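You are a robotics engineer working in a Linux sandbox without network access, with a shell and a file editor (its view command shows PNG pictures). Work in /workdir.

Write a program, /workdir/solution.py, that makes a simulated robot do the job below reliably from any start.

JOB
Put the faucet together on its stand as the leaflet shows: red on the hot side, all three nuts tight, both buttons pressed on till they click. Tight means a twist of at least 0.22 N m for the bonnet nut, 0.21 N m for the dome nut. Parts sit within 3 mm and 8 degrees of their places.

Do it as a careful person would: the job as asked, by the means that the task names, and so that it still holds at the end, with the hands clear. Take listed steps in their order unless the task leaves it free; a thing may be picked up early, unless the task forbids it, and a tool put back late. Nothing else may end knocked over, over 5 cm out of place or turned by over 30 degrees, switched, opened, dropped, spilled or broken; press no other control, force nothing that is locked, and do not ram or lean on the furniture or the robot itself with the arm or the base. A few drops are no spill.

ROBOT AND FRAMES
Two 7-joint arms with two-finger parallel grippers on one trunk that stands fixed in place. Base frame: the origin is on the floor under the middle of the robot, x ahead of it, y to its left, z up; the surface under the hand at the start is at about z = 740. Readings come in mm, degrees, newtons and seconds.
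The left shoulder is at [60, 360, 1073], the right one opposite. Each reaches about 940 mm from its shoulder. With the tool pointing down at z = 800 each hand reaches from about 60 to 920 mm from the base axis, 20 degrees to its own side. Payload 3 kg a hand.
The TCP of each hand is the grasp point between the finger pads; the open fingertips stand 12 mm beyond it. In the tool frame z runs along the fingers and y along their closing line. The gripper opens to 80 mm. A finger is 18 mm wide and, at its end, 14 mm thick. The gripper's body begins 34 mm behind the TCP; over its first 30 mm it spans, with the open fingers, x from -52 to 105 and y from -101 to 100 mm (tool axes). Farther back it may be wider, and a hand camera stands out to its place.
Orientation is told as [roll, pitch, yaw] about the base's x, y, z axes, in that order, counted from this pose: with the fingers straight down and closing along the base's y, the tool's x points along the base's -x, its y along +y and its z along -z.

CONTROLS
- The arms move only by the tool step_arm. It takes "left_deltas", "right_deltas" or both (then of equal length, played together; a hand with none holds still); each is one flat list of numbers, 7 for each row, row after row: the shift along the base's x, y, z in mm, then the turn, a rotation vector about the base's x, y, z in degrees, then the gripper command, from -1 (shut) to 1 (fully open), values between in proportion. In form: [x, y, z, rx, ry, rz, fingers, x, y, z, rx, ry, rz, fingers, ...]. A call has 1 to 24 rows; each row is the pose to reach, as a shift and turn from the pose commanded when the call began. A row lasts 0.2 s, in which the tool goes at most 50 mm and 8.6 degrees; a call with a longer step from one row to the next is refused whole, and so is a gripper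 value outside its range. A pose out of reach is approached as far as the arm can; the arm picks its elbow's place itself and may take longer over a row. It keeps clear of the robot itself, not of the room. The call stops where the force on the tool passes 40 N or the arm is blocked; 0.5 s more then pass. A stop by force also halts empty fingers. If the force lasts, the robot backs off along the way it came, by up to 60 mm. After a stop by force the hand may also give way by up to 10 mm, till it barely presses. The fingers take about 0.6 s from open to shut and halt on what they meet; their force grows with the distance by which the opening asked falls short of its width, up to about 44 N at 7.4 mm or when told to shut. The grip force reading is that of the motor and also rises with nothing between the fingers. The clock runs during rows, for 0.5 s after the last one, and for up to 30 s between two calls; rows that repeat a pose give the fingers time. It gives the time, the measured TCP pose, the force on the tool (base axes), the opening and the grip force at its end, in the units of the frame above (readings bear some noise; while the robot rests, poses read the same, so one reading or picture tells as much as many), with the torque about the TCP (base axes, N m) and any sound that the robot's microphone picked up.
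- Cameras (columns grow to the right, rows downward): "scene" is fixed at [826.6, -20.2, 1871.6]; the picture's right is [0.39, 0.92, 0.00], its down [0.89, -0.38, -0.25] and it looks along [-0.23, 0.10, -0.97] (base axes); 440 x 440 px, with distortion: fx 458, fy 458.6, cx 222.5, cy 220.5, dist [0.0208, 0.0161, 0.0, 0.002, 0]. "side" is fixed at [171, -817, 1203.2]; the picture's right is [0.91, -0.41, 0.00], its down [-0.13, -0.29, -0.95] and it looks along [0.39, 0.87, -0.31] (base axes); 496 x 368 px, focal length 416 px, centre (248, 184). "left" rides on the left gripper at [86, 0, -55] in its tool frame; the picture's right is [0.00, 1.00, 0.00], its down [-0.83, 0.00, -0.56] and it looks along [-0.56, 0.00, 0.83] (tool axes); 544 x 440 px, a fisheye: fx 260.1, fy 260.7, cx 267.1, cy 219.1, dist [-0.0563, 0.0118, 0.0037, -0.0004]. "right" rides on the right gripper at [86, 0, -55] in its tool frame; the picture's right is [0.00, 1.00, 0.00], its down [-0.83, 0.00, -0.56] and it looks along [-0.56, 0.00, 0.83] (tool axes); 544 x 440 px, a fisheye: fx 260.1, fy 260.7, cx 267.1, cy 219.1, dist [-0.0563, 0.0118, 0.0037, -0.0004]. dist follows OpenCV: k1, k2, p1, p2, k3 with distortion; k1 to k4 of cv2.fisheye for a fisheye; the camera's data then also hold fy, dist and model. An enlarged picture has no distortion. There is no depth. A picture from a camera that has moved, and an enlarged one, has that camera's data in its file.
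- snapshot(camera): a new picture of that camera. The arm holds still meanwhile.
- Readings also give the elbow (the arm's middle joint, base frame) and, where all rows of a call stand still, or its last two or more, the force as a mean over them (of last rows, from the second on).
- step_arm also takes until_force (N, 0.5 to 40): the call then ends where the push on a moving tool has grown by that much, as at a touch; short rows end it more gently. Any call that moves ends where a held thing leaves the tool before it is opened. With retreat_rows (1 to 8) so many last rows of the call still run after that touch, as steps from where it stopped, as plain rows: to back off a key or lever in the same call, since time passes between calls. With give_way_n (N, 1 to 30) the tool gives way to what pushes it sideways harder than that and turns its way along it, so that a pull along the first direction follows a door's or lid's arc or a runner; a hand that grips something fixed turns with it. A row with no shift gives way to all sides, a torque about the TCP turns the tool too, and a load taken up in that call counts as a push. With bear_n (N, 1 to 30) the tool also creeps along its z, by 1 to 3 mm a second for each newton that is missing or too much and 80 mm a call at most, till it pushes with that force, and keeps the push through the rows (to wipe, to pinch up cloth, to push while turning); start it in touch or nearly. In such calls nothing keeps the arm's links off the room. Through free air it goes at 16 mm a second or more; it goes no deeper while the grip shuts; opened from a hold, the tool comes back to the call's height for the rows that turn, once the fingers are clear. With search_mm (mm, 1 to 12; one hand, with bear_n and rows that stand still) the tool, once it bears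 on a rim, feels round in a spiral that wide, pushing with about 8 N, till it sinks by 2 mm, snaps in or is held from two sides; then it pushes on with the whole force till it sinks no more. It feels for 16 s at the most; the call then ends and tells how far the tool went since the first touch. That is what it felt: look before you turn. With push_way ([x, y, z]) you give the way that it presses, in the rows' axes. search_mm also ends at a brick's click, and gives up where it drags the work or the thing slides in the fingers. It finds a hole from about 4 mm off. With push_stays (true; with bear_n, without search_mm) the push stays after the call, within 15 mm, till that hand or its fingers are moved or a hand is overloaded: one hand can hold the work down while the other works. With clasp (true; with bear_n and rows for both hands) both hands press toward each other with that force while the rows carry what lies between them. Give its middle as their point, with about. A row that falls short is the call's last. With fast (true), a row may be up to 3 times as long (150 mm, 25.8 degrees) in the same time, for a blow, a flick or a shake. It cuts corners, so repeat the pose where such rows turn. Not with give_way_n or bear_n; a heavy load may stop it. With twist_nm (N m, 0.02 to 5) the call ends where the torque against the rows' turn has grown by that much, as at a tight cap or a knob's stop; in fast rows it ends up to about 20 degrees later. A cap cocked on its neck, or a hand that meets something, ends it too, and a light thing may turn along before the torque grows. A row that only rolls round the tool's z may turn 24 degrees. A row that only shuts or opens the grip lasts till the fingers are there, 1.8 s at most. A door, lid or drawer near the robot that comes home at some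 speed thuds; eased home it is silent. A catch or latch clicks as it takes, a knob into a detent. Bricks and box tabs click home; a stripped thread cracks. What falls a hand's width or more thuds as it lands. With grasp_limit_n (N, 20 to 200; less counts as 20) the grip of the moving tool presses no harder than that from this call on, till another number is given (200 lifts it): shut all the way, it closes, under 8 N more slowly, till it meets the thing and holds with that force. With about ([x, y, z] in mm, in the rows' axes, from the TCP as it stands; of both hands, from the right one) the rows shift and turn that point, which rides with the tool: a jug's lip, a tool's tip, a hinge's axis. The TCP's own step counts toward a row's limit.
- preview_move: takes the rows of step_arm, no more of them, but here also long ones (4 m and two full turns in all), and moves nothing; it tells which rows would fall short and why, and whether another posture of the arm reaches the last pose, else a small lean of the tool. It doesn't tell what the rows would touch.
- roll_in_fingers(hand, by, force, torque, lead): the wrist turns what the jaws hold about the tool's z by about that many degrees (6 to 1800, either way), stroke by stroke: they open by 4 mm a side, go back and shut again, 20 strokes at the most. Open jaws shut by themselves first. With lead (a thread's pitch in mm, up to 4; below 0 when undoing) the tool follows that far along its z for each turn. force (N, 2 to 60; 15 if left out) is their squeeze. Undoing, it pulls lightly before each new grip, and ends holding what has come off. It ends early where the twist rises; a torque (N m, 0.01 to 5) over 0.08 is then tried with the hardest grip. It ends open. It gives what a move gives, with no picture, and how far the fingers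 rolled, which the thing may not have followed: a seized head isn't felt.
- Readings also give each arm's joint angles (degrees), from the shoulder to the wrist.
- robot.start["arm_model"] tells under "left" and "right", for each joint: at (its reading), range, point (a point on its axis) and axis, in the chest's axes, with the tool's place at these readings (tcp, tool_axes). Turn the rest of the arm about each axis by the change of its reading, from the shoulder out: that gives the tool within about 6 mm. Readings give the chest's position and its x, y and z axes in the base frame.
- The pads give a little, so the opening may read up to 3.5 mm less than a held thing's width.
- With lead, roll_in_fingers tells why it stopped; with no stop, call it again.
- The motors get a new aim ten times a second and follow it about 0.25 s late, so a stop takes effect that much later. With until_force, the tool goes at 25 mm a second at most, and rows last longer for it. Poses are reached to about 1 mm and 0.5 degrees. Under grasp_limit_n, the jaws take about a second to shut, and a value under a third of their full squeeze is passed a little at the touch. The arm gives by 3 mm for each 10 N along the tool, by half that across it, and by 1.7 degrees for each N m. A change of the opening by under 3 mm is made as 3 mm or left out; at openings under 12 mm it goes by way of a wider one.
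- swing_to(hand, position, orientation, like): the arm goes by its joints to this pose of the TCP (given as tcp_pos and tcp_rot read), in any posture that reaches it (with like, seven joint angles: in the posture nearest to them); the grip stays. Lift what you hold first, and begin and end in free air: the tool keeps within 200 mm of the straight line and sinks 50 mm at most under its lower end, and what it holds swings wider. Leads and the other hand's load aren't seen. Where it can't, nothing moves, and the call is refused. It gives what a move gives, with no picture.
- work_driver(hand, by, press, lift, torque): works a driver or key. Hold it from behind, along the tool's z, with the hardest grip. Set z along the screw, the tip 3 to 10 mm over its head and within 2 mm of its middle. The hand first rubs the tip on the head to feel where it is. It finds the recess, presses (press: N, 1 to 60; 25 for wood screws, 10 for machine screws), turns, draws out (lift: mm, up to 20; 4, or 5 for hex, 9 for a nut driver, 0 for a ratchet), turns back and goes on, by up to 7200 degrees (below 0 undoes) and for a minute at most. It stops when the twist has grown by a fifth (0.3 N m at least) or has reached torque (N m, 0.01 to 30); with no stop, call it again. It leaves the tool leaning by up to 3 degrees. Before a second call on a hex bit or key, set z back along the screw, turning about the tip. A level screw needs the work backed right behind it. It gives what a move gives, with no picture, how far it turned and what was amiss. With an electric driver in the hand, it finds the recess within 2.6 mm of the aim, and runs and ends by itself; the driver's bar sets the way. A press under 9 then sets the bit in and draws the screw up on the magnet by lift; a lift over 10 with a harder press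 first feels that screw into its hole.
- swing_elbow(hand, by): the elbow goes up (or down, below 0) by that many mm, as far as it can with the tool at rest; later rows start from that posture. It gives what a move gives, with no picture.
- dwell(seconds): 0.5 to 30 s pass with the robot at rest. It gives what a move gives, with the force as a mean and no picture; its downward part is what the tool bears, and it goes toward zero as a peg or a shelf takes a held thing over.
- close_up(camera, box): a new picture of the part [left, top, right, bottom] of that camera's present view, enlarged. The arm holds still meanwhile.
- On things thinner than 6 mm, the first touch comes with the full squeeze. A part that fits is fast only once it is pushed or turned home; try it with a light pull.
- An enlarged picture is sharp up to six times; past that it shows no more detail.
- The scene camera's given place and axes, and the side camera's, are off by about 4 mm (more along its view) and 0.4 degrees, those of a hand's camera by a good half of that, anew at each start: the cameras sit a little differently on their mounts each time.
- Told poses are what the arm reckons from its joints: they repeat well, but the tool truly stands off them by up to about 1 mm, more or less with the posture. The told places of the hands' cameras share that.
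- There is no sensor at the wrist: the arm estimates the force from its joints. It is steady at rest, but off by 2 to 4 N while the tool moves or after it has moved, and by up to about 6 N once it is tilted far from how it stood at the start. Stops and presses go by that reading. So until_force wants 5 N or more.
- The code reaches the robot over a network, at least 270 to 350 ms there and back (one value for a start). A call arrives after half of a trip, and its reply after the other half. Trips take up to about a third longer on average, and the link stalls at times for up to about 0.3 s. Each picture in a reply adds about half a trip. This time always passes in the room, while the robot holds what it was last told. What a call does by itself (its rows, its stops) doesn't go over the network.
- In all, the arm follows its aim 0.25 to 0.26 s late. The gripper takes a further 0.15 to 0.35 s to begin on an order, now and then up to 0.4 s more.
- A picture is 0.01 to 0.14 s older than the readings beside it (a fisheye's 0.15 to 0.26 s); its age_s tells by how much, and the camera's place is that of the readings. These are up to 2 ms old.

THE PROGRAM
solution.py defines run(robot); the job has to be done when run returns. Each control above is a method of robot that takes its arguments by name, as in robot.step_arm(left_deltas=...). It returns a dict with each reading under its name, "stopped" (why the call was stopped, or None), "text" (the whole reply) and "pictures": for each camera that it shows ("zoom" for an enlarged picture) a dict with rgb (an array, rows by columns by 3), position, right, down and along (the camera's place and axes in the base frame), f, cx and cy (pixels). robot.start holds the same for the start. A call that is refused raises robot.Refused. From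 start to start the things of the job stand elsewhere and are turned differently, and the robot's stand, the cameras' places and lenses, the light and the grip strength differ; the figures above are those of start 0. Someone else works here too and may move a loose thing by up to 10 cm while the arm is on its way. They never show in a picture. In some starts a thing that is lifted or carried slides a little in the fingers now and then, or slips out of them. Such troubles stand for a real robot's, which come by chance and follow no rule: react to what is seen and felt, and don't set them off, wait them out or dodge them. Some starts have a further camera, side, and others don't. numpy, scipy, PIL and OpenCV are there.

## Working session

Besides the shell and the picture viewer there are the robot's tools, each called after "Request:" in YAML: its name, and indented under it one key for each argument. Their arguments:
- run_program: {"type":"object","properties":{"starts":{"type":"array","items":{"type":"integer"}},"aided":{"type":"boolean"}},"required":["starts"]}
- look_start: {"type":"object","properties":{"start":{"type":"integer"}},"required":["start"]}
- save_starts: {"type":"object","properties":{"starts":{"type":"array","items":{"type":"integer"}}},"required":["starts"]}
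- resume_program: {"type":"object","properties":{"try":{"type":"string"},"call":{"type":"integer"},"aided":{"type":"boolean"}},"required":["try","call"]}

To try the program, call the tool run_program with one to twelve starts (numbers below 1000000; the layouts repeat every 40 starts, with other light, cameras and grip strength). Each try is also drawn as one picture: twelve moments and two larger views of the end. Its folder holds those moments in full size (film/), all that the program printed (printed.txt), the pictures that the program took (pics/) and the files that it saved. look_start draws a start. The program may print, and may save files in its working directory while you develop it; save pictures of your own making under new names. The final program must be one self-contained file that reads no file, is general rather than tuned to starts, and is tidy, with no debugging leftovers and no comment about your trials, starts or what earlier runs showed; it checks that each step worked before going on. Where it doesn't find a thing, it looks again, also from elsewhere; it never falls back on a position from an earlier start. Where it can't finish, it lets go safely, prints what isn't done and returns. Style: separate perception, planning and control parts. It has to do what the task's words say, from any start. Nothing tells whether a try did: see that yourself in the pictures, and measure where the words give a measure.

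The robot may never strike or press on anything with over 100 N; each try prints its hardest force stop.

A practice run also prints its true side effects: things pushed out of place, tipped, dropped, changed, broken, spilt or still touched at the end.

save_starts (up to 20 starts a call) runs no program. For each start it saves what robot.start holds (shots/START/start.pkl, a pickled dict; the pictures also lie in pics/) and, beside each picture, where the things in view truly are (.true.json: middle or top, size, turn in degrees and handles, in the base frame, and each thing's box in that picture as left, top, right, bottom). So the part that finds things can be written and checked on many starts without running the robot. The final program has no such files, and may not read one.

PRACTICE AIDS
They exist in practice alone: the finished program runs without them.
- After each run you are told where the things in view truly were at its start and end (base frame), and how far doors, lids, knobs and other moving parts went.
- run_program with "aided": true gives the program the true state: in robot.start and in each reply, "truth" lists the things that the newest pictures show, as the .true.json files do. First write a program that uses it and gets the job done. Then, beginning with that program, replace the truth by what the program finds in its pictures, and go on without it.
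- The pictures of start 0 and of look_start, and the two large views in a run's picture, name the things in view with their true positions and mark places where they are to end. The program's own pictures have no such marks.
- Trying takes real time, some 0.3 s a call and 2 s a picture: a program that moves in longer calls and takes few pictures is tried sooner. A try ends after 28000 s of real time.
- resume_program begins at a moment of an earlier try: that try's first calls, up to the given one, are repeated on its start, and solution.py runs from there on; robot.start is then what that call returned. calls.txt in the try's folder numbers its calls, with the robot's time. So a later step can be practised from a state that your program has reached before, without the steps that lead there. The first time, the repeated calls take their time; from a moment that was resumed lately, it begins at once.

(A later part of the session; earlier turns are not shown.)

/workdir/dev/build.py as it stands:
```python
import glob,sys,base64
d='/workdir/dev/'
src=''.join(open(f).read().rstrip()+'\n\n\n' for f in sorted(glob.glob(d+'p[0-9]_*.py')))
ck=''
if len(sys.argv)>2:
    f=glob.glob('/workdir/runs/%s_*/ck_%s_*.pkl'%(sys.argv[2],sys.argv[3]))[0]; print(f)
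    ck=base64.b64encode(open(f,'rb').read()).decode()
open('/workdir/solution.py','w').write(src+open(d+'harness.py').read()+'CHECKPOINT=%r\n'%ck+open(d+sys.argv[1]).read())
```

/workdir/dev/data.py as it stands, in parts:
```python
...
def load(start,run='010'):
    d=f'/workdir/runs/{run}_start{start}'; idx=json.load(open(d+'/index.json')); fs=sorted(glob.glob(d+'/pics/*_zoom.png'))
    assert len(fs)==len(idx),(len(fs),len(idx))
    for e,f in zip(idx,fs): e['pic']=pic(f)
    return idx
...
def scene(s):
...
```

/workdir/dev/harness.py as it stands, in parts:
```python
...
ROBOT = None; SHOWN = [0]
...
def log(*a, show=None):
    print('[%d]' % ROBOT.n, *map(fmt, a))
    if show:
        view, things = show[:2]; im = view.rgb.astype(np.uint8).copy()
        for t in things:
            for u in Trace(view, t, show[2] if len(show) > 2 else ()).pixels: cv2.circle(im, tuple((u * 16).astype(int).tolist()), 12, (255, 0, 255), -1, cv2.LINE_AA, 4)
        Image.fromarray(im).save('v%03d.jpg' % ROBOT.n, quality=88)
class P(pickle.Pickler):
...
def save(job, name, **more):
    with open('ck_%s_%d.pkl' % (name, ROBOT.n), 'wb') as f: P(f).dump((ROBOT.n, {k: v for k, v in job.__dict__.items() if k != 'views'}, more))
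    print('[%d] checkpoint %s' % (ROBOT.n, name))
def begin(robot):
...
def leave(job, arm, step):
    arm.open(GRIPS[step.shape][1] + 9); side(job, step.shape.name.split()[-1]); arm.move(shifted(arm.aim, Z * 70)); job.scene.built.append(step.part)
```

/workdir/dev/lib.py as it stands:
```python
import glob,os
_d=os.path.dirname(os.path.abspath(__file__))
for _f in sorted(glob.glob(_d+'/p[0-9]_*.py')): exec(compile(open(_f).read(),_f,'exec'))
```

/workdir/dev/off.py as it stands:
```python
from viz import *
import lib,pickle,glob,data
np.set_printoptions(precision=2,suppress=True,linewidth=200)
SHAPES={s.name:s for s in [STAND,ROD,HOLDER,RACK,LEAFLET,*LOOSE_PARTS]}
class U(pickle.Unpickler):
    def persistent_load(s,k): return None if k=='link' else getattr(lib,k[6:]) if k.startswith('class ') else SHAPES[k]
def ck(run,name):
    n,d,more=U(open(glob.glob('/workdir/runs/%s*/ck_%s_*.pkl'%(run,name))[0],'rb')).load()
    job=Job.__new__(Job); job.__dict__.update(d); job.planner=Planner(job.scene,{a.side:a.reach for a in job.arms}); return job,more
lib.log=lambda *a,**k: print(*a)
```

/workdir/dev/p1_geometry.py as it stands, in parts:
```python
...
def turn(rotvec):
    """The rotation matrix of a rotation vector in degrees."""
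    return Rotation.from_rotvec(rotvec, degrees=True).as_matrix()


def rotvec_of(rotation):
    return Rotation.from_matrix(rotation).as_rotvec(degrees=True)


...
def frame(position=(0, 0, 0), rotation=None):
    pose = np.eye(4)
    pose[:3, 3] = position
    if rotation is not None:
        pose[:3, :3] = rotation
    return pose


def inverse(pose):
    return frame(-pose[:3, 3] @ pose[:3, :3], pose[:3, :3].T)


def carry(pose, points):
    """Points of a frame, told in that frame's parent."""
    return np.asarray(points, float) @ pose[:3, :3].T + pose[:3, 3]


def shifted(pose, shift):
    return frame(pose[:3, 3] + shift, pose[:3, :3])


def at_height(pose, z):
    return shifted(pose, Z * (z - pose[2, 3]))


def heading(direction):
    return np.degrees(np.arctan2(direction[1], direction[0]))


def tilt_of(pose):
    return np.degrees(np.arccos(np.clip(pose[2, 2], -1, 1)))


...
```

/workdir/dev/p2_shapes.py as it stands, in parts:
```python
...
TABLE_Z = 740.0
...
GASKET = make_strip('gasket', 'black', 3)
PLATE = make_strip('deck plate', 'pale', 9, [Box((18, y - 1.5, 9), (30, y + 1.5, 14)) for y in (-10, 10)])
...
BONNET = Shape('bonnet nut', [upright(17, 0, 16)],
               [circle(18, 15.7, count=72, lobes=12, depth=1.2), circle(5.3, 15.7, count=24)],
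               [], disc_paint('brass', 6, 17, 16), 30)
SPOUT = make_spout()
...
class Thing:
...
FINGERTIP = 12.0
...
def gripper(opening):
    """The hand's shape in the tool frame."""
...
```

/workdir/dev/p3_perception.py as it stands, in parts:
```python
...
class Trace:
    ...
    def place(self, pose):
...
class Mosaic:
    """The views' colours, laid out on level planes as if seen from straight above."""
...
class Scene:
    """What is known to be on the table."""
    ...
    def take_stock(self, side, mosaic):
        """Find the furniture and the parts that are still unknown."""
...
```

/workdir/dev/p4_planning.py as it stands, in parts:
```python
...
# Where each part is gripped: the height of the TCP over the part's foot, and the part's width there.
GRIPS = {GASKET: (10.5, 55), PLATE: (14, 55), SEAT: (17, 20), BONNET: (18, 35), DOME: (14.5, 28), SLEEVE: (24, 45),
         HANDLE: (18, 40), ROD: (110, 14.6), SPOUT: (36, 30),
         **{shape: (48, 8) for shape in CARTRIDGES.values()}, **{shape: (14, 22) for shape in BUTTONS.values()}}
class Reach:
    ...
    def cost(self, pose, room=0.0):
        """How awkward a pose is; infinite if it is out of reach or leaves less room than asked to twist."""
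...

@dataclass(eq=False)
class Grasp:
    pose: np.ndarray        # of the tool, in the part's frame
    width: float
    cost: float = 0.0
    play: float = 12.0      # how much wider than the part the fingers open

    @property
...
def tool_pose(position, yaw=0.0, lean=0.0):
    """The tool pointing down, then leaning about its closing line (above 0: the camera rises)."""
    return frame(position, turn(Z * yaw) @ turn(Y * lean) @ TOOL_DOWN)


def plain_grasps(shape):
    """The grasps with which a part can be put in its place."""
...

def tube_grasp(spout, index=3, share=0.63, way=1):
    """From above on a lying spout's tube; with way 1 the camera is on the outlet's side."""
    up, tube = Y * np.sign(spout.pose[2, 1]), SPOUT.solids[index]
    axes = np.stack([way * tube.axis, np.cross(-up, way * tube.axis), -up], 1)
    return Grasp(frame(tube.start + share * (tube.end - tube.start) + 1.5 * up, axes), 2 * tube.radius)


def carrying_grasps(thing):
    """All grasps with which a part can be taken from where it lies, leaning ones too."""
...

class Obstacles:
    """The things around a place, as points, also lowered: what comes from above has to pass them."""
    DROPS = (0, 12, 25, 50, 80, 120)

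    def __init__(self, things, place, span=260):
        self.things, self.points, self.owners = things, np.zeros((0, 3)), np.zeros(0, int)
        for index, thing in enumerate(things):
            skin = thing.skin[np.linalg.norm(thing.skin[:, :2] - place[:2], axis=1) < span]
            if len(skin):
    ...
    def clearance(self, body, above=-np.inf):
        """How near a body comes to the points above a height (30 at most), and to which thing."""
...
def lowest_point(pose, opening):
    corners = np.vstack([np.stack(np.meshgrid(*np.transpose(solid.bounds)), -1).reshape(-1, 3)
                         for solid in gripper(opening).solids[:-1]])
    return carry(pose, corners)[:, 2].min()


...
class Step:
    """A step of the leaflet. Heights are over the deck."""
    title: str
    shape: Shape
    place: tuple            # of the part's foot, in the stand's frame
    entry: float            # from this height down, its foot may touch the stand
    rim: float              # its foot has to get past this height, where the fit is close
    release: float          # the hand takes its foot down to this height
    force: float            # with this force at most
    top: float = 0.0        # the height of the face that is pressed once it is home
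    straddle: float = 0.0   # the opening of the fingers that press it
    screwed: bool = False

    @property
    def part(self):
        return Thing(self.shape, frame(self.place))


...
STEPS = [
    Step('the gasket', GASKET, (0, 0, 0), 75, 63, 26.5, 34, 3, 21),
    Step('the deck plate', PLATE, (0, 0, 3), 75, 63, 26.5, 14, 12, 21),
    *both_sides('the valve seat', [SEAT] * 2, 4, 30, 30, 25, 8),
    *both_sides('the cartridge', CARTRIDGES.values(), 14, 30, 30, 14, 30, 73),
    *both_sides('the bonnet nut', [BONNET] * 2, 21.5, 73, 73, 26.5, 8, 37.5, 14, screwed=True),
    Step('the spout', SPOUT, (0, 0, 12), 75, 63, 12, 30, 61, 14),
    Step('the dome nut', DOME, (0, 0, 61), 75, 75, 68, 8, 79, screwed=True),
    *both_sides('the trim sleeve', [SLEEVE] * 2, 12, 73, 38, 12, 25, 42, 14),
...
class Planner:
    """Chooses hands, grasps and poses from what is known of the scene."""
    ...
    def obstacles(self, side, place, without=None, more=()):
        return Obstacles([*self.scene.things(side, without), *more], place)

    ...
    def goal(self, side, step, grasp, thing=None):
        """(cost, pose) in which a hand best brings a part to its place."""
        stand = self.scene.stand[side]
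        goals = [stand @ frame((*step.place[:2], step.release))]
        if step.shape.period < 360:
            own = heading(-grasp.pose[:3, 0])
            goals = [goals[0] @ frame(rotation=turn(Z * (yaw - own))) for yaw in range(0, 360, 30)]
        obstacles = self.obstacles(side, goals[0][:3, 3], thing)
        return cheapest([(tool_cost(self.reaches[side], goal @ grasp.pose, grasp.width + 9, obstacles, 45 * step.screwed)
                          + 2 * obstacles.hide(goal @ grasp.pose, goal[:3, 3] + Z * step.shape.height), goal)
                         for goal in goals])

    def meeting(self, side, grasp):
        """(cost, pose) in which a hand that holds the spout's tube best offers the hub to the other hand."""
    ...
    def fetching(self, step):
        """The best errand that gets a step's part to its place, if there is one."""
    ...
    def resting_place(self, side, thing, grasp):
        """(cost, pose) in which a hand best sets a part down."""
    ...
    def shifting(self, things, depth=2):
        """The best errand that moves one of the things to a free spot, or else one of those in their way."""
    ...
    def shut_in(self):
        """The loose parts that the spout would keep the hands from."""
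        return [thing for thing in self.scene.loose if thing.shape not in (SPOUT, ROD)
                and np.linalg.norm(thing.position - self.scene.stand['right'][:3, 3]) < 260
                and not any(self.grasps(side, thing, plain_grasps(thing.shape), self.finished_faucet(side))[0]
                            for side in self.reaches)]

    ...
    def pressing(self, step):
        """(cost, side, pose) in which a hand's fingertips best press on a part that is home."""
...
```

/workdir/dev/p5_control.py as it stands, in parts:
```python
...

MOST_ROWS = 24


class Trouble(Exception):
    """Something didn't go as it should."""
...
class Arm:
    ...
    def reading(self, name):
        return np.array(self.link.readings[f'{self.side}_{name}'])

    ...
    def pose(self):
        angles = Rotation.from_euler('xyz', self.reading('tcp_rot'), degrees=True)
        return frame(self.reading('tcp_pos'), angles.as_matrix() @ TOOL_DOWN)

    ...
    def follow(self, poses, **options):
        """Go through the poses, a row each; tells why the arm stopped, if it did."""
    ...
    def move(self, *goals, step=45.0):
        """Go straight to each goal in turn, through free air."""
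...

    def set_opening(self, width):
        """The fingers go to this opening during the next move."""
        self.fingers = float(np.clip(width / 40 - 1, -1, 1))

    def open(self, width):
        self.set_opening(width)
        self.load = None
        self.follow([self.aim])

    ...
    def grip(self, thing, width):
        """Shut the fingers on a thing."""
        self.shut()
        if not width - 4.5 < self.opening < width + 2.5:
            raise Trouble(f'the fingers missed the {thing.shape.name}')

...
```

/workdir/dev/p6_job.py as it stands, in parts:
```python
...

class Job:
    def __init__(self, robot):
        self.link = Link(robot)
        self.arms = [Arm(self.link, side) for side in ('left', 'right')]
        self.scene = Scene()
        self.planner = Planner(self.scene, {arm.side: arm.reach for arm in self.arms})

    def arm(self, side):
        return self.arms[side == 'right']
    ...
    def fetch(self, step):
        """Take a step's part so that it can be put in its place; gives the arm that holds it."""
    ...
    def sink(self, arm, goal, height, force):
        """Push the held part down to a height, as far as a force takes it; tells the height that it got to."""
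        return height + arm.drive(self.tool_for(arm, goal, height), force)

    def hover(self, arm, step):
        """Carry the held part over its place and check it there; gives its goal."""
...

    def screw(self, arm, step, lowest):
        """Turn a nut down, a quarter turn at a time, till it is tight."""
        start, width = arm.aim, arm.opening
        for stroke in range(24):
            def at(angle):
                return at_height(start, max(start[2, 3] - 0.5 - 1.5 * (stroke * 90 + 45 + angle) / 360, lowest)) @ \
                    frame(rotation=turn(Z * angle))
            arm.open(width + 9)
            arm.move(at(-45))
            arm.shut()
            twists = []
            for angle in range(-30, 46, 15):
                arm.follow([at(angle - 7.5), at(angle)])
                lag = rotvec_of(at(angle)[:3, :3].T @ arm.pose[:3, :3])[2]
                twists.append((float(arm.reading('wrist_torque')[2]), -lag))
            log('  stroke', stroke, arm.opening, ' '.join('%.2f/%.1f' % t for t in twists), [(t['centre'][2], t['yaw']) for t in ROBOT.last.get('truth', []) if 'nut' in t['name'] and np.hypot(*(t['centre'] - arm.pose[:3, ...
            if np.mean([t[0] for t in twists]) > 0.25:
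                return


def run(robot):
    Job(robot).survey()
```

View /workdir/start0/pics/000_scene.png

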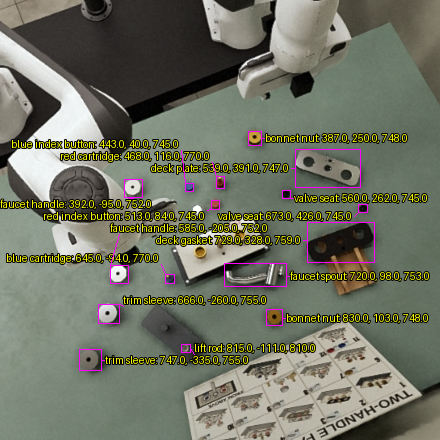

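```bash
cd /workdir/dev; cat > t17.py <<'E'
from off import *
job,_=ck('031','cartridges'); P=job.planner
S=job.scene
for st in STEPS[6:8]: S.built.append(st.part)
S.loose=[t for t in S.loose if t.shape is not BONNET]
sp=[t for t in S.loose if t.shape is SPOUT][0]
print(S.stand['right'][:3,3],heading(S.stand['right'][:,0])); print(sp.pose)
print('in stand', (inverse(S.stand['right'])@sp.pose))
for side in P.reaches:
    ob=P.obstacles(side,sp.position,sp)
    for g in carrying_grasps(sp):
        tool=sp.pose@g.pose
        c=max(P.reaches[side].cost(tool),P.reaches[side].cost(at_height(tool,920)))
        cl,b=ob.clearance(Thing(gripper(g.width+5),tool))
        if side=='left': print(side,g.pose[:3,3],'lean %.0f yaw %.0f'%(180-tilt_of(tool),heading(-tool[:,0])),'cost %.1f'%c,'cl %.1f'%cl,b and b.shape.name,'low %.1f'%lowest_point(tool,g.width+5))
E
python t17.py
```

```text
[624.05  49.83 790.  ] -0.2859176575222098
[[  0.56   0.06   0.83 714.68]
 [  0.83  -0.12  -0.55 154.28]
 [  0.07   0.99  -0.11 756.22]
 [  0.     0.     0.     1.  ]]
in stand [[  0.56   0.06   0.83  90.1 ]
 [  0.83  -0.12  -0.55 104.9 ]
 [  0.07   0.99  -0.11 -33.78]
 [  0.     0.     0.     1.  ]]
left [-33.95   4.4   38.51] lean 8 yaw 80 cost 3.8 cl -10.6 bonnet nut low 739.0
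left [-32.51   4.54  37.83] lean 10 yaw 81 cost 3.4 cl -8.7 deck plate low 739.0
left [-35.24   6.08  38.93] lean 22 yaw 79 cost inf cl -12.8 bonnet nut low 739.0
left [-31.25   5.64  37.12] lean 22 yaw 82 cost 3.1 cl -7.9 deck plate low 739.0
left [-36.31   6.74  39.31] lean 35 yaw 78 cost inf cl -13.3 deck plate low 732.8
left [-30.23   6.    36.57] lean 34 yaw 83 cost 2.9 cl -7.1 stand low 739.0
left [-37.22   6.66  39.67] lean 46 yaw 76 cost inf cl -14.3 deck plate low 708.3
left [-33.95   4.4   38.51] lean 8 yaw -100 cost 1.2 cl -10.6 bonnet nut low 739.0
left [-35.24   6.08  38.93] lean 22 yaw -101 cost 1.9 cl -12.8 bonnet nut low 739.0
left [-32.51   4.54  37.83] lean 10 yaw -99 cost 1.3 cl -8.7 deck plate low 739.0
left [-36.31   6.74  39.31] lean 35 yaw -102 cost 3.0 cl -13.3 deck plate low 739.0
left [-31.25   5.64  37.12] lean 22 yaw -98 cost 1.3 cl -7.9 deck plate low 739.0
left [-37.22   6.66  39.67] lean 46 yaw -104 cost 4.1 cl -14.3 deck plate low 739.0
left [-30.23   6.    36.57] lean 34 yaw -97 cost 1.3 cl -7.1 stand low 733.9
left [-50.27   6.35  45.7 ] lean 8 yaw 80 cost inf cl -12.8 bonnet nut low 739.0
left [-48.83   6.49  45.02] lean 10 yaw 81 cost 3.5 cl -12.2 bonnet nut low 739.0
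left [-51.55   8.03  46.12] lean 22 yaw 79 cost inf cl -11.6 deck plate low 739.0
left [-47.57   7.58  44.32] lean 22 yaw 82 cost 3.2 cl -11.8 deck plate low 739.0
left [-52.63   8.69  46.51] lean 35 yaw 78 cost inf cl -13.3 deck plate low 732.8
left [-46.55   7.95  43.77] lean 34 yaw 83 cost 2.9 cl -13.4 deck plate low 739.0
left [-53.53   8.61  46.86] lean 46 yaw 76 cost inf cl -13.5 deck plate low 708.3
left [-50.27   6.35  45.7 ] lean 8 yaw -100 cost 1.2 cl -12.8 bonnet nut low 739.0
left [-51.55   8.03  46.12] lean 22 yaw -101 cost 2.3 cl -11.6 deck plate low 739.0
left [-48.83   6.49  45.02] lean 10 yaw -99 cost 1.3 cl -12.2 bonnet nut low 739.0
left [-52.63   8.69  46.51] lean 35 yaw -102 cost 3.4 cl -13.3 deck plate low 739.0
left [-47.57   7.58  44.32] lean 22 yaw -98 cost 1.3 cl -11.8 deck plate low 739.0
left [-53.53   8.61  46.86] lean 46 yaw -104 cost inf cl -13.5 deck plate low 739.0
left [-46.55   7.95  43.77] lean 34 yaw -97 cost 1.3 cl -13.4 deck plate low 733.9
left [-77.01   8.71  52.27] lean 8 yaw 64 cost 3.3 cl -13.0 bonnet nut low 738.2
left [-75.42   9.25  51.95] lean 12 yaw 66 cost 3.0 cl -12.3 bonnet nut low 738.2
left [-78.41  10.44  52.27] lean 21 yaw 63 cost 3.8 cl -18.6 stand low 738.2
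left [-74.06  10.29  51.59] lean 24 yaw 67 cost 3.0 cl -10.3 deck plate low 738.2
left [-79.58  11.15  52.32] lean 33 yaw 61 cost 4.5 cl -23.9 stand low 735.3
left [-72.97  10.61  51.32] lean 36 yaw 69 cost 3.3 cl -12.6 deck plate low 738.2
left [-80.56  11.11  52.4 ] lean 45 yaw 59 cost inf cl -18.8 stand low 710.8
left [-77.01   8.71  52.27] lean 8 yaw -116 cost 1.5 cl -13.0 bonnet nut low 738.2
left [-78.41  10.44  52.27] lean 21 yaw -117 cost 1.6 cl -18.6 stand low 738.2
left [-75.42   9.25  51.95] lean 12 yaw -114 cost 1.6 cl -12.3 bonnet nut low 738.2
left [-79.58  11.15  52.32] lean 33 yaw -119 cost 2.0 cl -23.9 stand low 738.2
left [-74.06  10.29  51.59] lean 24 yaw -113 cost 1.9 cl -10.3 deck plate low 738.2
left [-80.56  11.11  52.4 ] lean 45 yaw -121 cost 2.6 cl -18.8 stand low 738.2
left [-72.97  10.61  51.32] lean 36 yaw -111 cost 2.5 cl -12.6 deck plate low 730.5
```

```bash
cd /workdir/dev; cat > mkscenes.py <<'E'
from off import *
import sys
out={}
for s in data.STARTS:
    idx,T,st=data.scene(s); V=[e['view'] for e in idx if e['tag']=='survey']
    S=Scene(); S.stand={'left':st.pose,'right':st.pose}; S.take_stock('right',Mosaic(V))
    out[s]=(st.pose,[(t.shape.name,t.pose) for t in S.furniture],[(t.shape.name,t.pose) for t in S.loose])
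    print(s,len(S.furniture),len(S.loose),flush=True)
job,_=ck('012','survey'); S=job.scene
out[0]=(S.stand['right'],[(t.shape.name,t.pose) for t in S.furniture],[(t.shape.name,t.pose) for t in S.loose])
pickle.dump(out,open('scenes.pkl','wb'))
E
time python mkscenes.py
python - <<'E'
import re
p='/workdir/dev/p4_planning.py'; s=open(p).read()
old=s[s.index('def tube_grasp'):s.index('class Obstacles')]
new='''def tube_grasp(spout, index=3, share=0.63, way=1, roll=0):
    """From above on a lying spout's tube; with way 1 the camera is on the outlet's side."""
    up, tube = Y * np.sign(spout.pose[2, 1]), SPOUT.solids[index]
    axes = np.stack([way * tube.axis, np.cross(-up, way * tube.axis), -up], 1)
    middle = frame(tube.start + share * (tube.end - tube.start), axes @ turn(X * roll))
    return Grasp(middle @ frame(Z * -4), 2 * tube.radius, abs(roll) / 10 + (index == 4))


def carrying_grasps(thing):
    """All grasps with which a part can be taken from where it lies, leaning ones too."""
    if thing.shape is SPOUT:
        upright_ones = [tube_grasp(thing, *spot, way, roll) for spot in ((2, 0.45), (2, 0.8), (3, 0.5), (4, 0.5))
                        for way in (1, -1) for roll in (0, 15, -15)]
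        upright_ones += [Grasp(frame((0, 4 * up, 24.5), np.stack([way * up * X, way * Z, -up * Y], 1)), 49, 1.0)
                         for way in (1, -1) for up in [np.sign(thing.pose[2, 1])]]
    elif thing.shape in (GASKET, PLATE):
        height, width = GRIPS[thing.shape]
        upright_ones = [Grasp(tool_pose((3.5, y, height), yaw), width, abs(y) / 40)
                        for y in (-60, -48, -24, 0, 24, 48, 60) for yaw in (90, -90)]
    else:
        upright_ones = plain_grasps(thing.shape)
    grasps = []
    for grasp in upright_ones:
        pad = grasp.pose @ frame(Z * 6)
        for lean in (0, 15, -15, 28, -28, 40, -40):
            pose = pad @ frame(rotation=turn(Y * lean)) @ frame(Z * -6)
            grasps.append(off_the_table(thing, Grasp(pose, grasp.width, grasp.cost + abs(lean) / 10)))
    return [grasp for grasp in grasps if grasp]


def off_the_table(thing, grasp):
    """The grasp, drawn back as far as the fingertips need to stay off the table; none if that is too far."""
    tool, outer = thing.pose @ grasp.pose, grasp.opening / 2 + 12
    tips = carry(tool, [(x, y, FINGERTIP) for x in (9, -9) for y in (outer, -outer)])[:, 2].min()
    rise = max(0.0, TABLE_Z + 1 - tips)
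    return Grasp(shifted(grasp.pose, thing.pose[2, :3] * rise), grasp.width, grasp.cost) if rise < 6 else None


'''
s=s.replace(old,new); open(p,'w').write(s)
E
cat > t16.py <<'E'
from off import *
import time,sys
job,_=ck('031','cartridges')
SC=pickle.load(open('scenes.pkl','rb'))
def desc(e):
    tool=e.thing.pose@e.grasp.pose
    return '%s %s c%.1f y%.0f l%.0f'%(e.thing.shape.name,e.side[0],e.cost,heading(-tool[:3,0]),180-tilt_of(tool))
for s in map(int,sys.argv[1:]):
    st,fu,lo=SC[s]; S=Scene(); S.stand={'left':st,'right':st}; S.furniture=[Thing(SHAPES[n],p) for n,p in fu]; S.loose=[Thing(SHAPES[n],p) for n,p in lo]
    P=Planner(S,{a.side:a.reach for a in job.arms}); out=[]; t0=time.time()
    for step in STEPS:
        ok=False
        for _ in range(6):
            e=P.shifting(P.shut_in() if step.shape is SPOUT else [])
            if e is None:
                e=P.fetching(step)
                if e: ok=True; break
                e=P.shifting([x for x in S.loose if x.shape is step.shape])
            if e is None: break
            c,pose=P.resting_place(e.side,e.thing,e.grasp); out.append('shift(%s ->%s)'%(desc(e),pose[:2,3].round())); e.thing.pose=pose
        if not ok:
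            out.append('FAIL '+step.title); S.loose.remove(next(x for x in S.loose if x.shape is step.shape))
        else:
            S.loose.remove(e.thing)
            if e.cost>8: out.append('hard(%s)'%desc(e))
        S.built.append(step.part)
        if step.top and P.pressing(step)[0]>6: out.append('nopress(%s)'%step.title)
    print(s,st[:2,3].round(),'%.0fs'%(time.time()-t0),'; '.join(out),flush=True)
E
(python t16.py 0 4 5 9 11 > /tmp/a.txt 2>&1 & python t16.py 14 16 17 18 19 > /tmp/b.txt 2>&1; wait; cat /tmp/a.txt /tmp/b.txt)
```

```text
4 3 17
5 3 17
9 3 17
11 3 17
14 3 17
16 3 17
17 3 17
18 3 17
19 3 17
0 [624.  50.] 61s FAIL the gasket; shift(bonnet nut l c5.1 y-5 l15 ->[390. 140.]); shift(red button l c3.6 y-30 l0 ->[490. -60.]); shift(dome nut l c1.7 y-15 l0 ->[390. 120.]); shift(spout l c3.5 y-124 l8 ->[ 383. -208.]); shift(spout r c1.7 y68 l3 ->[383. 332.]); shift(spout r c1.6 y84 l3 ->[ 410. -211.]); shift(spout r c1.6 y54 l3 ->[383. 332.]); FAIL the spout; shift(trim sleeve r c1.8 y60 l0 ->[390. 140.]); shift(trim sleeve l c1.2 y-75 l0 ->[470. 140.]); shift(trim sleeve l c1.2 y-75 l0 ->[390. 140.]); shift(trim sleeve l c1.2 y-75 l0 ->[470. 140.]); shift(trim sleeve l c1.2 y-75 l0 ->[390. 140.]); shift(trim sleeve l c1.2 y-75 l0 ->[470. 140.]); FAIL the trim sleeve on the hot side; shift(trim sleeve r c1.9 y45 l0 ->[390. 140.]); shift(trim sleeve l c1.2 y-75 l0 ->[470. 140.]); shift(trim sleeve l c1.2 y-75 l0 ->[390. 140.]); shift(trim sleeve l c1.2 y-75 l0 ->[470. 140.]); shift(trim sleeve l c1.2 y-75 l0 ->[390. 140.]); shift(trim sleeve l c1.2 y-75 l0 ->[470. 140.]); FAIL the trim sleeve on the cold side; shift(lift rod r c3.4 y29 l15 ->[390.   0.])
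4 [626. -50.] 36s FAIL the gasket; FAIL the deck plate; hard(valve seat r c11.9 y165 l0); shift(spout r c1.9 y105 l0 ->[439.  -0.]); shift(spout l c1.5 y-52 l3 ->[439.  60.]); shift(spout l c1.5 y-52 l3 ->[439.  -0.]); shift(spout l c1.5 y-52 l3 ->[439.  60.]); shift(spout l c1.5 y-52 l3 ->[439.  -0.]); shift(spout l c1.5 y-52 l3 ->[439.  60.]); FAIL the spout; shift(trim sleeve r c3.4 y30 l15 ->[390.   0.]); shift(trim sleeve l c1.4 y-90 l0 ->[430.  40.]); shift(trim sleeve l c1.4 y-90 l0 ->[390.   0.]); shift(trim sleeve l c1.4 y-90 l0 ->[430.  40.]); shift(trim sleeve l c1.4 y-90 l0 ->[390.   0.]); shift(trim sleeve l c1.4 y-90 l0 ->[430.  40.]); FAIL the trim sleeve on the hot side; shift(trim sleeve l c1.4 y-90 l0 ->[390.   0.]); shift(trim sleeve l c1.4 y-90 l0 ->[430.  40.]); shift(trim sleeve l c1.4 y-90 l0 ->[390.   0.]); shift(trim sleeve l c1.4 y-90 l0 ->[430.  40.]); shift(trim sleeve l c1.4 y-90 l0 ->[390.   0.]); shift(trim sleeve l c1.4 y-90 l0 ->[430.  40.]); FAIL the trim sleeve on the cold side
5 [625.   0.] 44s FAIL the gasket; shift(deck plate l c2.3 y7 l7 ->[ 393. -200.]); shift(deck plate l c1.5 y-90 l0 ->[393. 321.]); shift(deck plate l c1.5 y-60 l0 ->[ 393. -200.]); shift(deck plate l c1.5 y-90 l0 ->[393. 321.]); shift(deck plate l c1.5 y-60 l0 ->[ 393. -200.]); shift(deck plate l c1.5 y-90 l0 ->[393. 321.]); FAIL the deck plate; shift(red cartridge l c6.9 y-15 l28 ->[390.  60.]); shift(spout r c1.6 y81 l2 ->[ 439. -200.]); shift(spout r c1.4 y128 l3 ->[ 439. -260.]); shift(spout r c1.4 y128 l3 ->[ 439. -200.]); shift(spout r c1.4 y128 l3 ->[ 439. -260.]); shift(spout r c1.4 y128 l3 ->[ 439. -200.]); shift(spout r c1.4 y128 l3 ->[ 439. -260.]); FAIL the spout; shift(trim sleeve r c1.5 y45 l0 ->[390.  80.]); shift(trim sleeve l c1.3 y-90 l0 ->[450.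  80.]); shift(trim sleeve l c1.4 y-75 l0 ->[390.  80.]); shift(trim sleeve l c1.3 y-90 l0 ->[450.  80.]); shift(trim sleeve l c1.4 y-75 l0 ->[390.  80.]); shift(trim sleeve l c1.3 y-90 l0 ->[450.  80.]); FAIL the trim sleeve on the hot side; shift(trim sleeve l c1.4 y-75 l0 ->[390.  80.]); shift(trim sleeve l c1.3 y-90 l0 ->[450.  80.]); shift(trim sleeve l c1.4 y-75 l0 ->[390.  80.]); shift(trim sleeve l c1.3 y-90 l0 ->[450.  80.]); shift(trim sleeve l c1.4 y-75 l0 ->[390.  80.]); shift(trim sleeve l c1.3 y-90 l0 ->[450.  80.]); FAIL the trim sleeve on the cold side; shift(red button r c5.5 y-0 l28 ->[390.  60.])
9 [ 626. -100.] 53s shift(blue cartridge l c1.4 y-60 l0 ->[390.  40.]); shift(deck plate l c4.4 y4 l5 ->[387. 319.]); FAIL the gasket; shift(red cartridge r c4.5 y45 l28 ->[ 390. -140.]); shift(valve seat r c7.2 y30 l28 ->[390. 220.]); shift(handle r c4.0 y25 l15 ->[390.  60.]); shift(spout l c1.7 y-149 l4 ->[383. 272.]); shift(spout l c1.5 y-96 l3 ->[383. -28.]); shift(spout l c1.4 y-96 l3 ->[383. 272.]); shift(spout l c1.5 y-96 l3 ->[383. -28.]); shift(spout l c1.4 y-96 l3 ->[383. 272.]); FAIL the spout; shift(trim sleeve r c1.2 y30 l0 ->[390. -60.]); shift(trim sleeve r c1.7 y90 l0 ->[490.   0.]); shift(trim sleeve l c1.7 y-60 l0 ->[390. -60.]); shift(trim sleeve r c1.7 y90 l0 ->[490.   0.]); shift(trim sleeve l c1.7 y-60 l0 ->[390. -60.]); shift(trim sleeve r c1.7 y90 l0 ->[490.   0.]); FAIL the trim sleeve on the hot side; shift(trim sleeve r c3.3 y15 l15 ->[390. -60.]); shift(trim sleeve r c1.7 y90 l0 ->[490.   0.]); shift(trim sleeve l c1.7 y-60 l0 ->[390. -60.]); shift(trim sleeve r c1.7 y90 l0 ->[490.   0.]); shift(trim sleeve l c1.7 y-60 l0 ->[390. -60.]); shift(trim sleeve r c1.7 y90 l0 ->[490.   0.]); FAIL the trim sleeve on the cold side; shift(blue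 button r c3.8 y0 l15 ->[390.   0.])
11 [625.  -0.] 38s shift(deck plate l c7.4 y2 l18 ->[432. 302.]); FAIL the gasket; shift(deck plate l c1.2 y-30 l0 ->[393. 361.]); shift(deck plate l c1.1 y-60 l0 ->[433. 301.]); shift(deck plate l c1.1 y-60 l0 ->[393. 361.]); shift(deck plate l c1.1 y-60 l0 ->[433. 301.]); shift(deck plate l c1.1 y-60 l0 ->[393. 361.]); shift(deck plate l c1.1 y-60 l0 ->[433. 301.]); FAIL the deck plate; shift(valve seat l c6.0 y180 l15 ->[390.   0.]); shift(red cartridge l c5.6 y-30 l28 ->[390.  -0.]); shift(spout r c7.1 y37 l14 ->[442.  87.]); shift(spout l c1.5 y-22 l3 ->[439. 120.]); shift(spout l c1.3 y-52 l3 ->[439.  60.]); shift(spout l c1.3 y-52 l3 ->[439. 120.]); shift(spout l c1.3 y-52 l3 ->[439.  60.]); shift(spout l c1.3 y-52 l3 ->[439. 120.]); FAIL the spout; shift(trim sleeve r c1.5 y60 l0 ->[390.   0.]); shift(trim sleeve l c1.3 y-90 l0 ->[390.  60.]); shift(trim sleeve l c1.3 y-90 l0 ->[390.   0.]); shift(trim sleeve l c1.3 y-90 l0 ->[390.  60.]); shift(trim sleeve l c1.3 y-90 l0 ->[390.   0.]); shift(trim sleeve l c1.3 y-90 l0 ->[390.  60.]); FAIL the trim sleeve on the hot side; shift(trim sleeve l c1.3 y-90 l0 ->[390.   0.]); shift(trim sleeve l c1.3 y-90 l0 ->[390.  60.]); shift(trim sleeve l c1.3 y-90 l0 ->[390.   0.]); shift(trim sleeve l c1.3 y-90 l0 ->[390.  60.]); shift(trim sleeve l c1.3 y-90 l0 ->[390.   0.]); shift(trim sleeve l c1.3 y-90 l0 ->[390.  60.]); FAIL the trim sleeve on the cold side; FAIL the lift rod
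14 [625.  99.] 59s FAIL the gasket; shift(deck plate l c3.1 y14 l20 ->[ 387. -220.]); shift(valve seat l c5.1 y-15 l15 ->[490. -20.]); shift(spout r c5.0 y-10 l12 ->[439. 160.]); shift(spout l c1.7 y-52 l3 ->[ 439. -220.]); shift(spout l c1.7 y-52 l3 ->[439. 160.]); shift(spout l c1.7 y-52 l3 ->[ 439. -220.]); shift(spout l c1.7 y-52 l3 ->[439. 160.]); shift(spout l c1.7 y-52 l3 ->[ 439. -220.]); FAIL the spout; shift(trim sleeve r c1.9 y60 l0 ->[410.  80.]); shift(trim sleeve l c1.9 y-120 l0 ->[490.   0.]); shift(trim sleeve r c1.9 y60 l0 ->[410.  80.]); shift(trim sleeve l c1.9 y-120 l0 ->[490.   0.]); shift(trim sleeve r c1.9 y60 l0 ->[410.  80.]); shift(trim sleeve l c1.9 y-120 l0 ->[490.   0.]); FAIL the trim sleeve on the hot side; shift(trim sleeve l c3.2 y-45 l0 ->[410.  80.]); shift(trim sleeve l c1.9 y-120 l0 ->[490.   0.]); shift(trim sleeve r c1.9 y60 l0 ->[410.  80.]); shift(trim sleeve l c1.9 y-120 l0 ->[490.   0.]); shift(trim sleeve r c1.9 y60 l0 ->[410.  80.]); shift(trim sleeve l c1.9 y-120 l0 ->[490.   0.]); FAIL the trim sleeve on the cold side
16 [677.  49.] 34s FAIL the gasket; FAIL the deck plate; shift(valve seat l c5.5 y180 l15 ->[390.   0.]); shift(spout l c3.3 y-135 l3 ->[439. -20.]); shift(spout r c1.6 y128 l3 ->[439. -80.]); shift(spout r c1.6 y128 l3 ->[439. -20.]); shift(spout r c1.6 y128 l3 ->[439. -80.]); shift(spout r c1.6 y128 l3 ->[439. -20.]); shift(spout r c1.6 y128 l3 ->[439. -80.]); FAIL the spout; shift(trim sleeve r c1.6 y60 l0 ->[390.   0.]); shift(trim sleeve l c1.5 y-90 l0 ->[450.   0.]); shift(trim sleeve l c1.5 y-90 l0 ->[390.   0.]); shift(trim sleeve l c1.5 y-90 l0 ->[450.   0.]); shift(trim sleeve l c1.5 y-90 l0 ->[390.   0.]); shift(trim sleeve l c1.5 y-90 l0 ->[450.   0.]); FAIL the trim sleeve on the hot side; FAIL the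 trim sleeve on the cold side; shift(blue button r c6.1 y30 l28 ->[390.   0.]); shift(lift rod r c5.7 y14 l28 ->[390.   0.])
17 [625.  98.] 41s FAIL the gasket; shift(deck plate l c4.4 y5 l8 ->[388. 278.]); shift(deck plate l c1.7 y-30 l0 ->[ 388. -258.]); shift(deck plate l c1.6 y-120 l0 ->[387. 279.]); shift(deck plate l c1.6 y-60 l0 ->[ 388. -258.]); shift(deck plate l c1.6 y-120 l0 ->[387. 279.]); shift(deck plate l c1.6 y-60 l0 ->[ 388. -258.]); FAIL the deck plate; shift(trim sleeve l c1.4 y-60 l0 ->[390.  60.]); shift(handle l c5.3 y-36 l28 ->[390. 180.]); shift(spout r c1.7 y39 l3 ->[ 439. -220.]); shift(spout r c1.4 y128 l3 ->[ 439. -120.]); shift(spout r c1.4 y128 l3 ->[ 439. -220.]); shift(spout r c1.4 y128 l3 ->[ 439. -120.]); FAIL the spout; shift(trim sleeve l c1.3 y-90 l0 ->[390.   0.]); shift(trim sleeve r c1.3 y60 l0 ->[ 390. -120.]); shift(trim sleeve r c1.4 y75 l0 ->[490. -40.]); shift(trim sleeve l c1.3 y-90 l0 ->[390.  60.]); shift(trim sleeve l c1.3 y-90 l0 ->[390.   0.]); shift(trim sleeve l c1.3 y-90 l0 ->[390.  60.]); FAIL the trim sleeve on the hot side; shift(trim sleeve l c1.3 y-90 l0 ->[390.   0.]); shift(trim sleeve l c1.5 y-90 l0 ->[450.   0.]); shift(trim sleeve l c1.5 y-90 l0 ->[390.   0.]); shift(trim sleeve l c1.5 y-90 l0 ->[450.   0.]); shift(trim sleeve l c1.5 y-90 l0 ->[390.   0.]); shift(trim sleeve l c1.5 y-90 l0 ->[450.   0.]); FAIL the trim sleeve on the cold side; shift(red button r c6.9 y15 l28 ->[390.   0.])
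18 [626.  -0.] 40s shift(blue cartridge l c1.8 y-60 l0 ->[390. -40.]); FAIL the gasket; shift(deck plate r c9.1 y70 l15 ->[392. 398.]); shift(deck plate l c1.4 y-120 l0 ->[393. 341.]); shift(deck plate l c1.0 y-60 l0 ->[392. 402.]); shift(deck plate l c1.0 y-30 l0 ->[393. 341.]); shift(deck plate l c1.0 y-60 l0 ->[392. 402.]); shift(deck plate l c1.0 y-30 l0 ->[393. 341.]); FAIL the deck plate; shift(bonnet nut l c4.1 y-24 l15 ->[390.  -0.]); shift(spout r c6.3 y24 l20 ->[439.  60.]); shift(spout l c1.3 y-52 l3 ->[439. 120.]); shift(spout l c1.3 y-52 l3 ->[439.  60.]); shift(spout l c1.3 y-52 l3 ->[439. 120.]); shift(spout l c1.3 y-52 l3 ->[439.  60.]); shift(spout l c1.3 y-52 l3 ->[439. 120.]); FAIL the spout; shift(trim sleeve r c1.9 y45 l0 ->[390.   0.]); FAIL the dome nut; shift(trim sleeve l c1.3 y-90 l0 ->[390.  60.]); shift(trim sleeve l c1.3 y-90 l0 ->[390.   0.]); shift(trim sleeve l c1.3 y-90 l0 ->[390.  60.]); shift(trim sleeve l c1.3 y-90 l0 ->[390.   0.]); shift(trim sleeve l c1.3 y-90 l0 ->[390.  60.]); shift(trim sleeve l c1.3 y-90 l0 ->[390.   0.]); FAIL the trim sleeve on the hot side; shift(trim sleeve l c1.3 y-90 l0 ->[390.  60.]); shift(trim sleeve l c1.3 y-90 l0 ->[390.   0.]); shift(trim sleeve l c1.3 y-90 l0 ->[390.  60.]); shift(trim sleeve l c1.3 y-90 l0 ->[390.   0.]); shift(trim sleeve l c1.3 y-90 l0 ->[390.  60.]); shift(trim sleeve l c1.3 y-90 l0 ->[390.   0.]); FAIL the trim sleeve on the cold side
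19 [623. 100.] 28s FAIL the gasket; shift(deck plate l c2.1 y-96 l0 ->[ 392. -282.]); shift(deck plate r c1.0 y60 l0 ->[ 392. -342.]); shift(deck plate r c1.0 y60 l0 ->[ 392. -282.]); shift(deck plate r c1.0 y60 l0 ->[ 392. -342.]); shift(deck plate r c1.0 y60 l0 ->[ 392. -282.]); shift(deck plate r c1.0 y60 l0 ->[ 392. -342.]); FAIL the deck plate; shift(bonnet nut l c3.6 y-15 l15 ->[390.  -0.]); shift(spout l c4.3 y-153 l15 ->[439.  20.]); shift(spout l c1.3 y-52 l3 ->[439. 160.]); shift(spout l c1.3 y-52 l3 ->[439.  20.]); shift(spout l c1.3 y-52 l3 ->[439. 160.]); shift(spout l c1.3 y-52 l3 ->[439.  20.]); shift(spout l c1.3 y-52 l3 ->[439. 160.]); FAIL the spout; shift(trim sleeve r c1.4 y75 l0 ->[390.   0.]); shift(trim sleeve l c1.5 y-90 l0 ->[450.   0.]); shift(trim sleeve l c1.5 y-90 l0 ->[390.   0.]); shift(trim sleeve l c1.5 y-90 l0 ->[450.   0.]); shift(trim sleeve l c1.5 y-90 l0 ->[390.   0.]); shift(trim sleeve l c1.5 y-90 l0 ->[450.   0.]); FAIL the trim sleeve on the hot side; shift(trim sleeve r c6.4 y15 l28 ->[390.   0.]); shift(trim sleeve l c1.5 y-90 l0 ->[450.   0.]); shift(trim sleeve l c1.5 y-90 l0 ->[390.   0.]); shift(trim sleeve l c1.5 y-90 l0 ->[450.   0.]); shift(trim sleeve l c1.5 y-90 l0 ->[390.   0.]); shift(trim sleeve l c1.5 y-90 l0 ->[450.   0.]); FAIL the trim sleeve on the cold side; shift(blue button r c4.1 y-0 l15 ->[390.   0.])
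real	3m24.020s
user	3m22.260s
sys	0m1.180s
```

```bash
cd /workdir/dev; cat > t17.py <<'E'
from off import *
job,_=ck('031','cartridges'); P=job.planner
S=job.scene; S.loose=[]; S.built=[]
side='left'; stand=S.stand[side]
for step in STEPS:
    out=[]
    for g in plain_grasps(step.shape)[::2 if step.shape.period<360 else 1][:12]:
        goal=stand@frame((*step.place[:2],step.release)); tool=goal@g.pose
        ob=P.obstacles(side,goal[:3,3]); cl,b=ob.clearance(Thing(gripper(g.width+9),tool))
        out.append('%.0f:%.0f%s%s'%(heading(-tool[:,0]),cl,b.shape.name[:3] if b else '','!' if P.reaches[side].cost(tool)==np.inf else ''))
    if step.place[1]>=0: print(step.title[4:18],' '.join(out))
    S.built.append(step.part)
sp=Thing(SPOUT,frame((450,0,740))@SPOUT.rests[0])
for side in P.reaches:
    g=tube_grasp(sp); print(side,P.meeting(side,g)[0])
E
python t17.py
```

```text
gasket 90:-3sta! -90:-3sta
deck plate 90:0sta! -90:0sta
valve seat on  0:1sta 30:1sta 60:1sta 90:1sta! 120:1sta! 150:1sta -180:1sta -150:1sta -120:1sta -90:1sta -60:1sta -30:1sta
cartridge on t 0:12sta 30:13sta 60:20sta 90:20sta! 120:20sta! 150:13sta -180:12sta -150:13sta -120:20sta -90:20sta -60:20sta -30:13sta
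bonnet nut on  0:-3sta 30:5sta 60:6red 90:6red! 120:6red! 150:5sta -180:-3sta -150:5sta -120:6red -90:6red -60:6red -30:5sta
spout -180:-0bon
dome nut 0:10spo 30:10spo 60:10spo 90:9spo! 120:10spo! 150:10spo -180:10spo -150:10spo -120:10spo -90:9spo -60:10spo -30:10spo
trim sleeve on 0:-8dom 30:-5dom 60:-2red 90:-2red! 120:-4spo! 150:-5dom -180:-8dom -150:-5dom -120:-2red -90:-2red -60:-4spo -30:-5dom
handle on the  0:-3dom 30:1dom 60:6tri 90:6tri! 120:6tri! 150:1dom -180:-3dom -150:1dom -120:6tri -90:6tri -60:6tri -30:1dom
button on the  0:2han 30:2han 60:2han 90:2han! 120:2han! 150:2han -180:2han -150:2han -120:2han -90:2han -60:2han -30:2han
lift rod 0:4dom 30:-0dom 60:-1dom 90:-1dom! 120:-1dom! 150:-0dom -180:4dom -150:-0dom -120:-1dom -90:-1dom -60:-1dom -30:-0dom
left 2.323024673356615
right 2.0762308695655225
```

```bash
cd /workdir/dev; python - <<'E'
p='p4_planning.py'; s=open(p).read()
s=s.replace("SLEEVE: (24, 45)","SLEEVE: (31, 45)").replace("SPOUT: (36, 30)","SPOUT: (42, 30)")
s=s.replace("GASKET, (0, 0, 0), 75, 63, 26.5,","GASKET, (0, 0, 0), 75, 63, 30.5,").replace("PLATE, (0, 0, 3), 75, 63, 26.5,","PLATE, (0, 0, 3), 75, 63, 27,")
s=s.replace("grasp.width + 9, obstacles, 45 * step.screwed)","grasp.width + 7, obstacles, 45 * bool(step.thread))")
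s=s.replace("    screwed: bool = False\n","    thread: float = 0.0     # about how far a nut turns from its first touch till it is tight\n")
s=s.replace("37.5, 14, screwed=True)","37.5, 14, 1090)").replace("8, 79, screwed=True)","8, 79, thread=900)")
s=s.replace("\n\n\n\n\n@dataclass(eq=False)\nclass Step","\n\n\n@dataclass(eq=False)\nclass Step")
open(p,'w').write(s)
p='p5_control.py'; s=open(p).read()
s=s.replace('''    def set_opening(self, width):''','''    def twist(self):
        """How hard a turn about the tool's z is resisted: by the torque, and by how far the arm gives."""
        lag = rotvec_of(self.pose[:3, :3].T @ self.aim[:3, :3])[2]
        return (-self.reading('wrist_torque') @ self.pose[:3, 2] + lag / GIVE_PER_TORQUE) / 2

    def set_opening(self, width):''')
s=s.replace("MOST_ROWS = 24\n","MOST_ROWS = 24\nGIVE_PER_TORQUE = 1.7       # degrees for each N m\n")
open(p,'w').write(s)
p='p6_job.py'; s=open(p).read()
old=s[s.index('    def screw('):s.index('def run(robot)')]
new='''    def screw(self, arm, step):
        """Turn a nut down, a quarter turn at a time, till it is tight."""
        start, width, twists = arm.aim, arm.opening, []
        lowest = self.scene.stand[arm.side][2, 3] + step.place[2] + GRIPS[step.shape][0] + 0.5

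        def at(turned, angle):
            z = max(start[2, 3] - 0.5 - THREAD_PITCH * (turned + angle) / 360, lowest)
            return at_height(start, z) @ frame(rotation=turn(Z * (angle - 45)))

        for turned in range(0, int(step.thread) + 720, 90):
            arm.open(width + 9)
            arm.move(at(turned, 0))
            arm.grip(step.part, width + 1)
            stride, mark = 7.5 if turned > step.thread - 300 else 45, len(twists)
            for angle in np.arange(stride, 91, stride):
                arm.follow([at(turned, angle - back) for back in np.arange(stride - 7.5, -1, -7.5)])
                twists.append(arm.twist())
                if len(twists) > 6 and np.median(twists[-3:]) - np.median(twists) > TIGHT:
                    log('  tight', turned + angle, np.array(twists[mark:]), np.median(twists), near(arm, 'nut'))
                    return
            log('  stroke', turned, arm.opening, np.array(twists[mark:]), near(arm, 'nut'))
        raise Trouble(f'{step.title} does not get tight')


'''
s=s.replace(old,new).replace("class Job:","THREAD_PITCH = 1.5\nTIGHT = 0.3                 # N m: safely more than the nuts need\n\n\nclass Job:",1)
open(p,'w').write(s)
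p='harness.py'; s=open(p).read()
s+='''def near(arm, name, r=12):
    return [(t['centre'][2], t['yaw']) for t in ROBOT.last.get('truth', []) if name in t['name'] and np.hypot(*(t['centre'] - arm.pose[:3, 3])[:2]) < r]
'''
s=s.replace("arm.open(GRIPS[step.shape][1] + 9); side(","arm.open(GRIPS[step.shape][1] + 7); side(")
open(p,'w').write(s)
E
cat > x2.py <<'E'
def run(robot):
    job,m=begin(robot)
    for step in STEPS[6:8]:
        arm,goal=fetch(job,step)
        log('sank',job.sink(arm,goal,10,8)); job.screw(arm,step); leave(job,arm,step)
    save(job,'nuts')
    step=STEPS[8]; arm=job.fetch(step); save(job,'spout',arm=arm)
    goal=job.hover(arm,step); side(job,'spout',100)
E
python t17.py; python build.py x2.py 031 cartridges; head -3 ../runs/031_start0/calls.txt
```

```text
gasket 90:1sta! -90:1sta
deck plate 90:1sta! -90:1sta
valve seat on  0:1sta 30:1sta 60:1sta 90:1sta! 120:1sta! 150:1sta -180:1sta -150:1sta -120:1sta -90:1sta -60:1sta -30:1sta
cartridge on t 0:12sta 30:13sta 60:20sta 90:20sta! 120:20sta! 150:13sta -180:12sta -150:13sta -120:20sta -90:20sta -60:20sta -30:13sta
bonnet nut on  0:-3sta 30:5sta 60:6red 90:6red! 120:6red! 150:5sta -180:-3sta -150:5sta -120:6red -90:6red -60:6red -30:5sta
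spout -180:0blu
dome nut 0:10spo 30:10spo 60:10spo 90:9spo! 120:10spo! 150:10spo -180:10spo -150:10spo -120:10spo -90:9spo -60:10spo -30:10spo
trim sleeve on 0:-8sta 30:-1dom 60:5red 90:5red! 120:2spo! 150:-1dom -180:-8sta -150:-1dom -120:5red -90:5red -60:2spo -30:-1dom
handle on the  0:-3dom 30:1dom 60:6tri 90:6tri! 120:6tri! 150:1dom -180:-3dom -150:1dom -120:6tri -90:6tri -60:6tri -30:1dom
button on the  0:2han 30:2han 60:2han 90:2han! 120:2han! 150:2han -180:2han -150:2han -120:2han -90:2han -60:2han -30:2han
lift rod 0:4dom 30:-0dom 60:-1dom 90:-1dom! 120:-1dom! 150:-0dom -180:4dom -150:-0dom -120:-1dom -90:-1dom -60:-1dom -30:-0dom
left 2.3060908345028204
right 2.078624947541834
/workdir/runs/031_start0/ck_cartridges_207.pkl
1 3.8 s step_arm
2 5.5 s step_arm
3 5.8 s close_up
```

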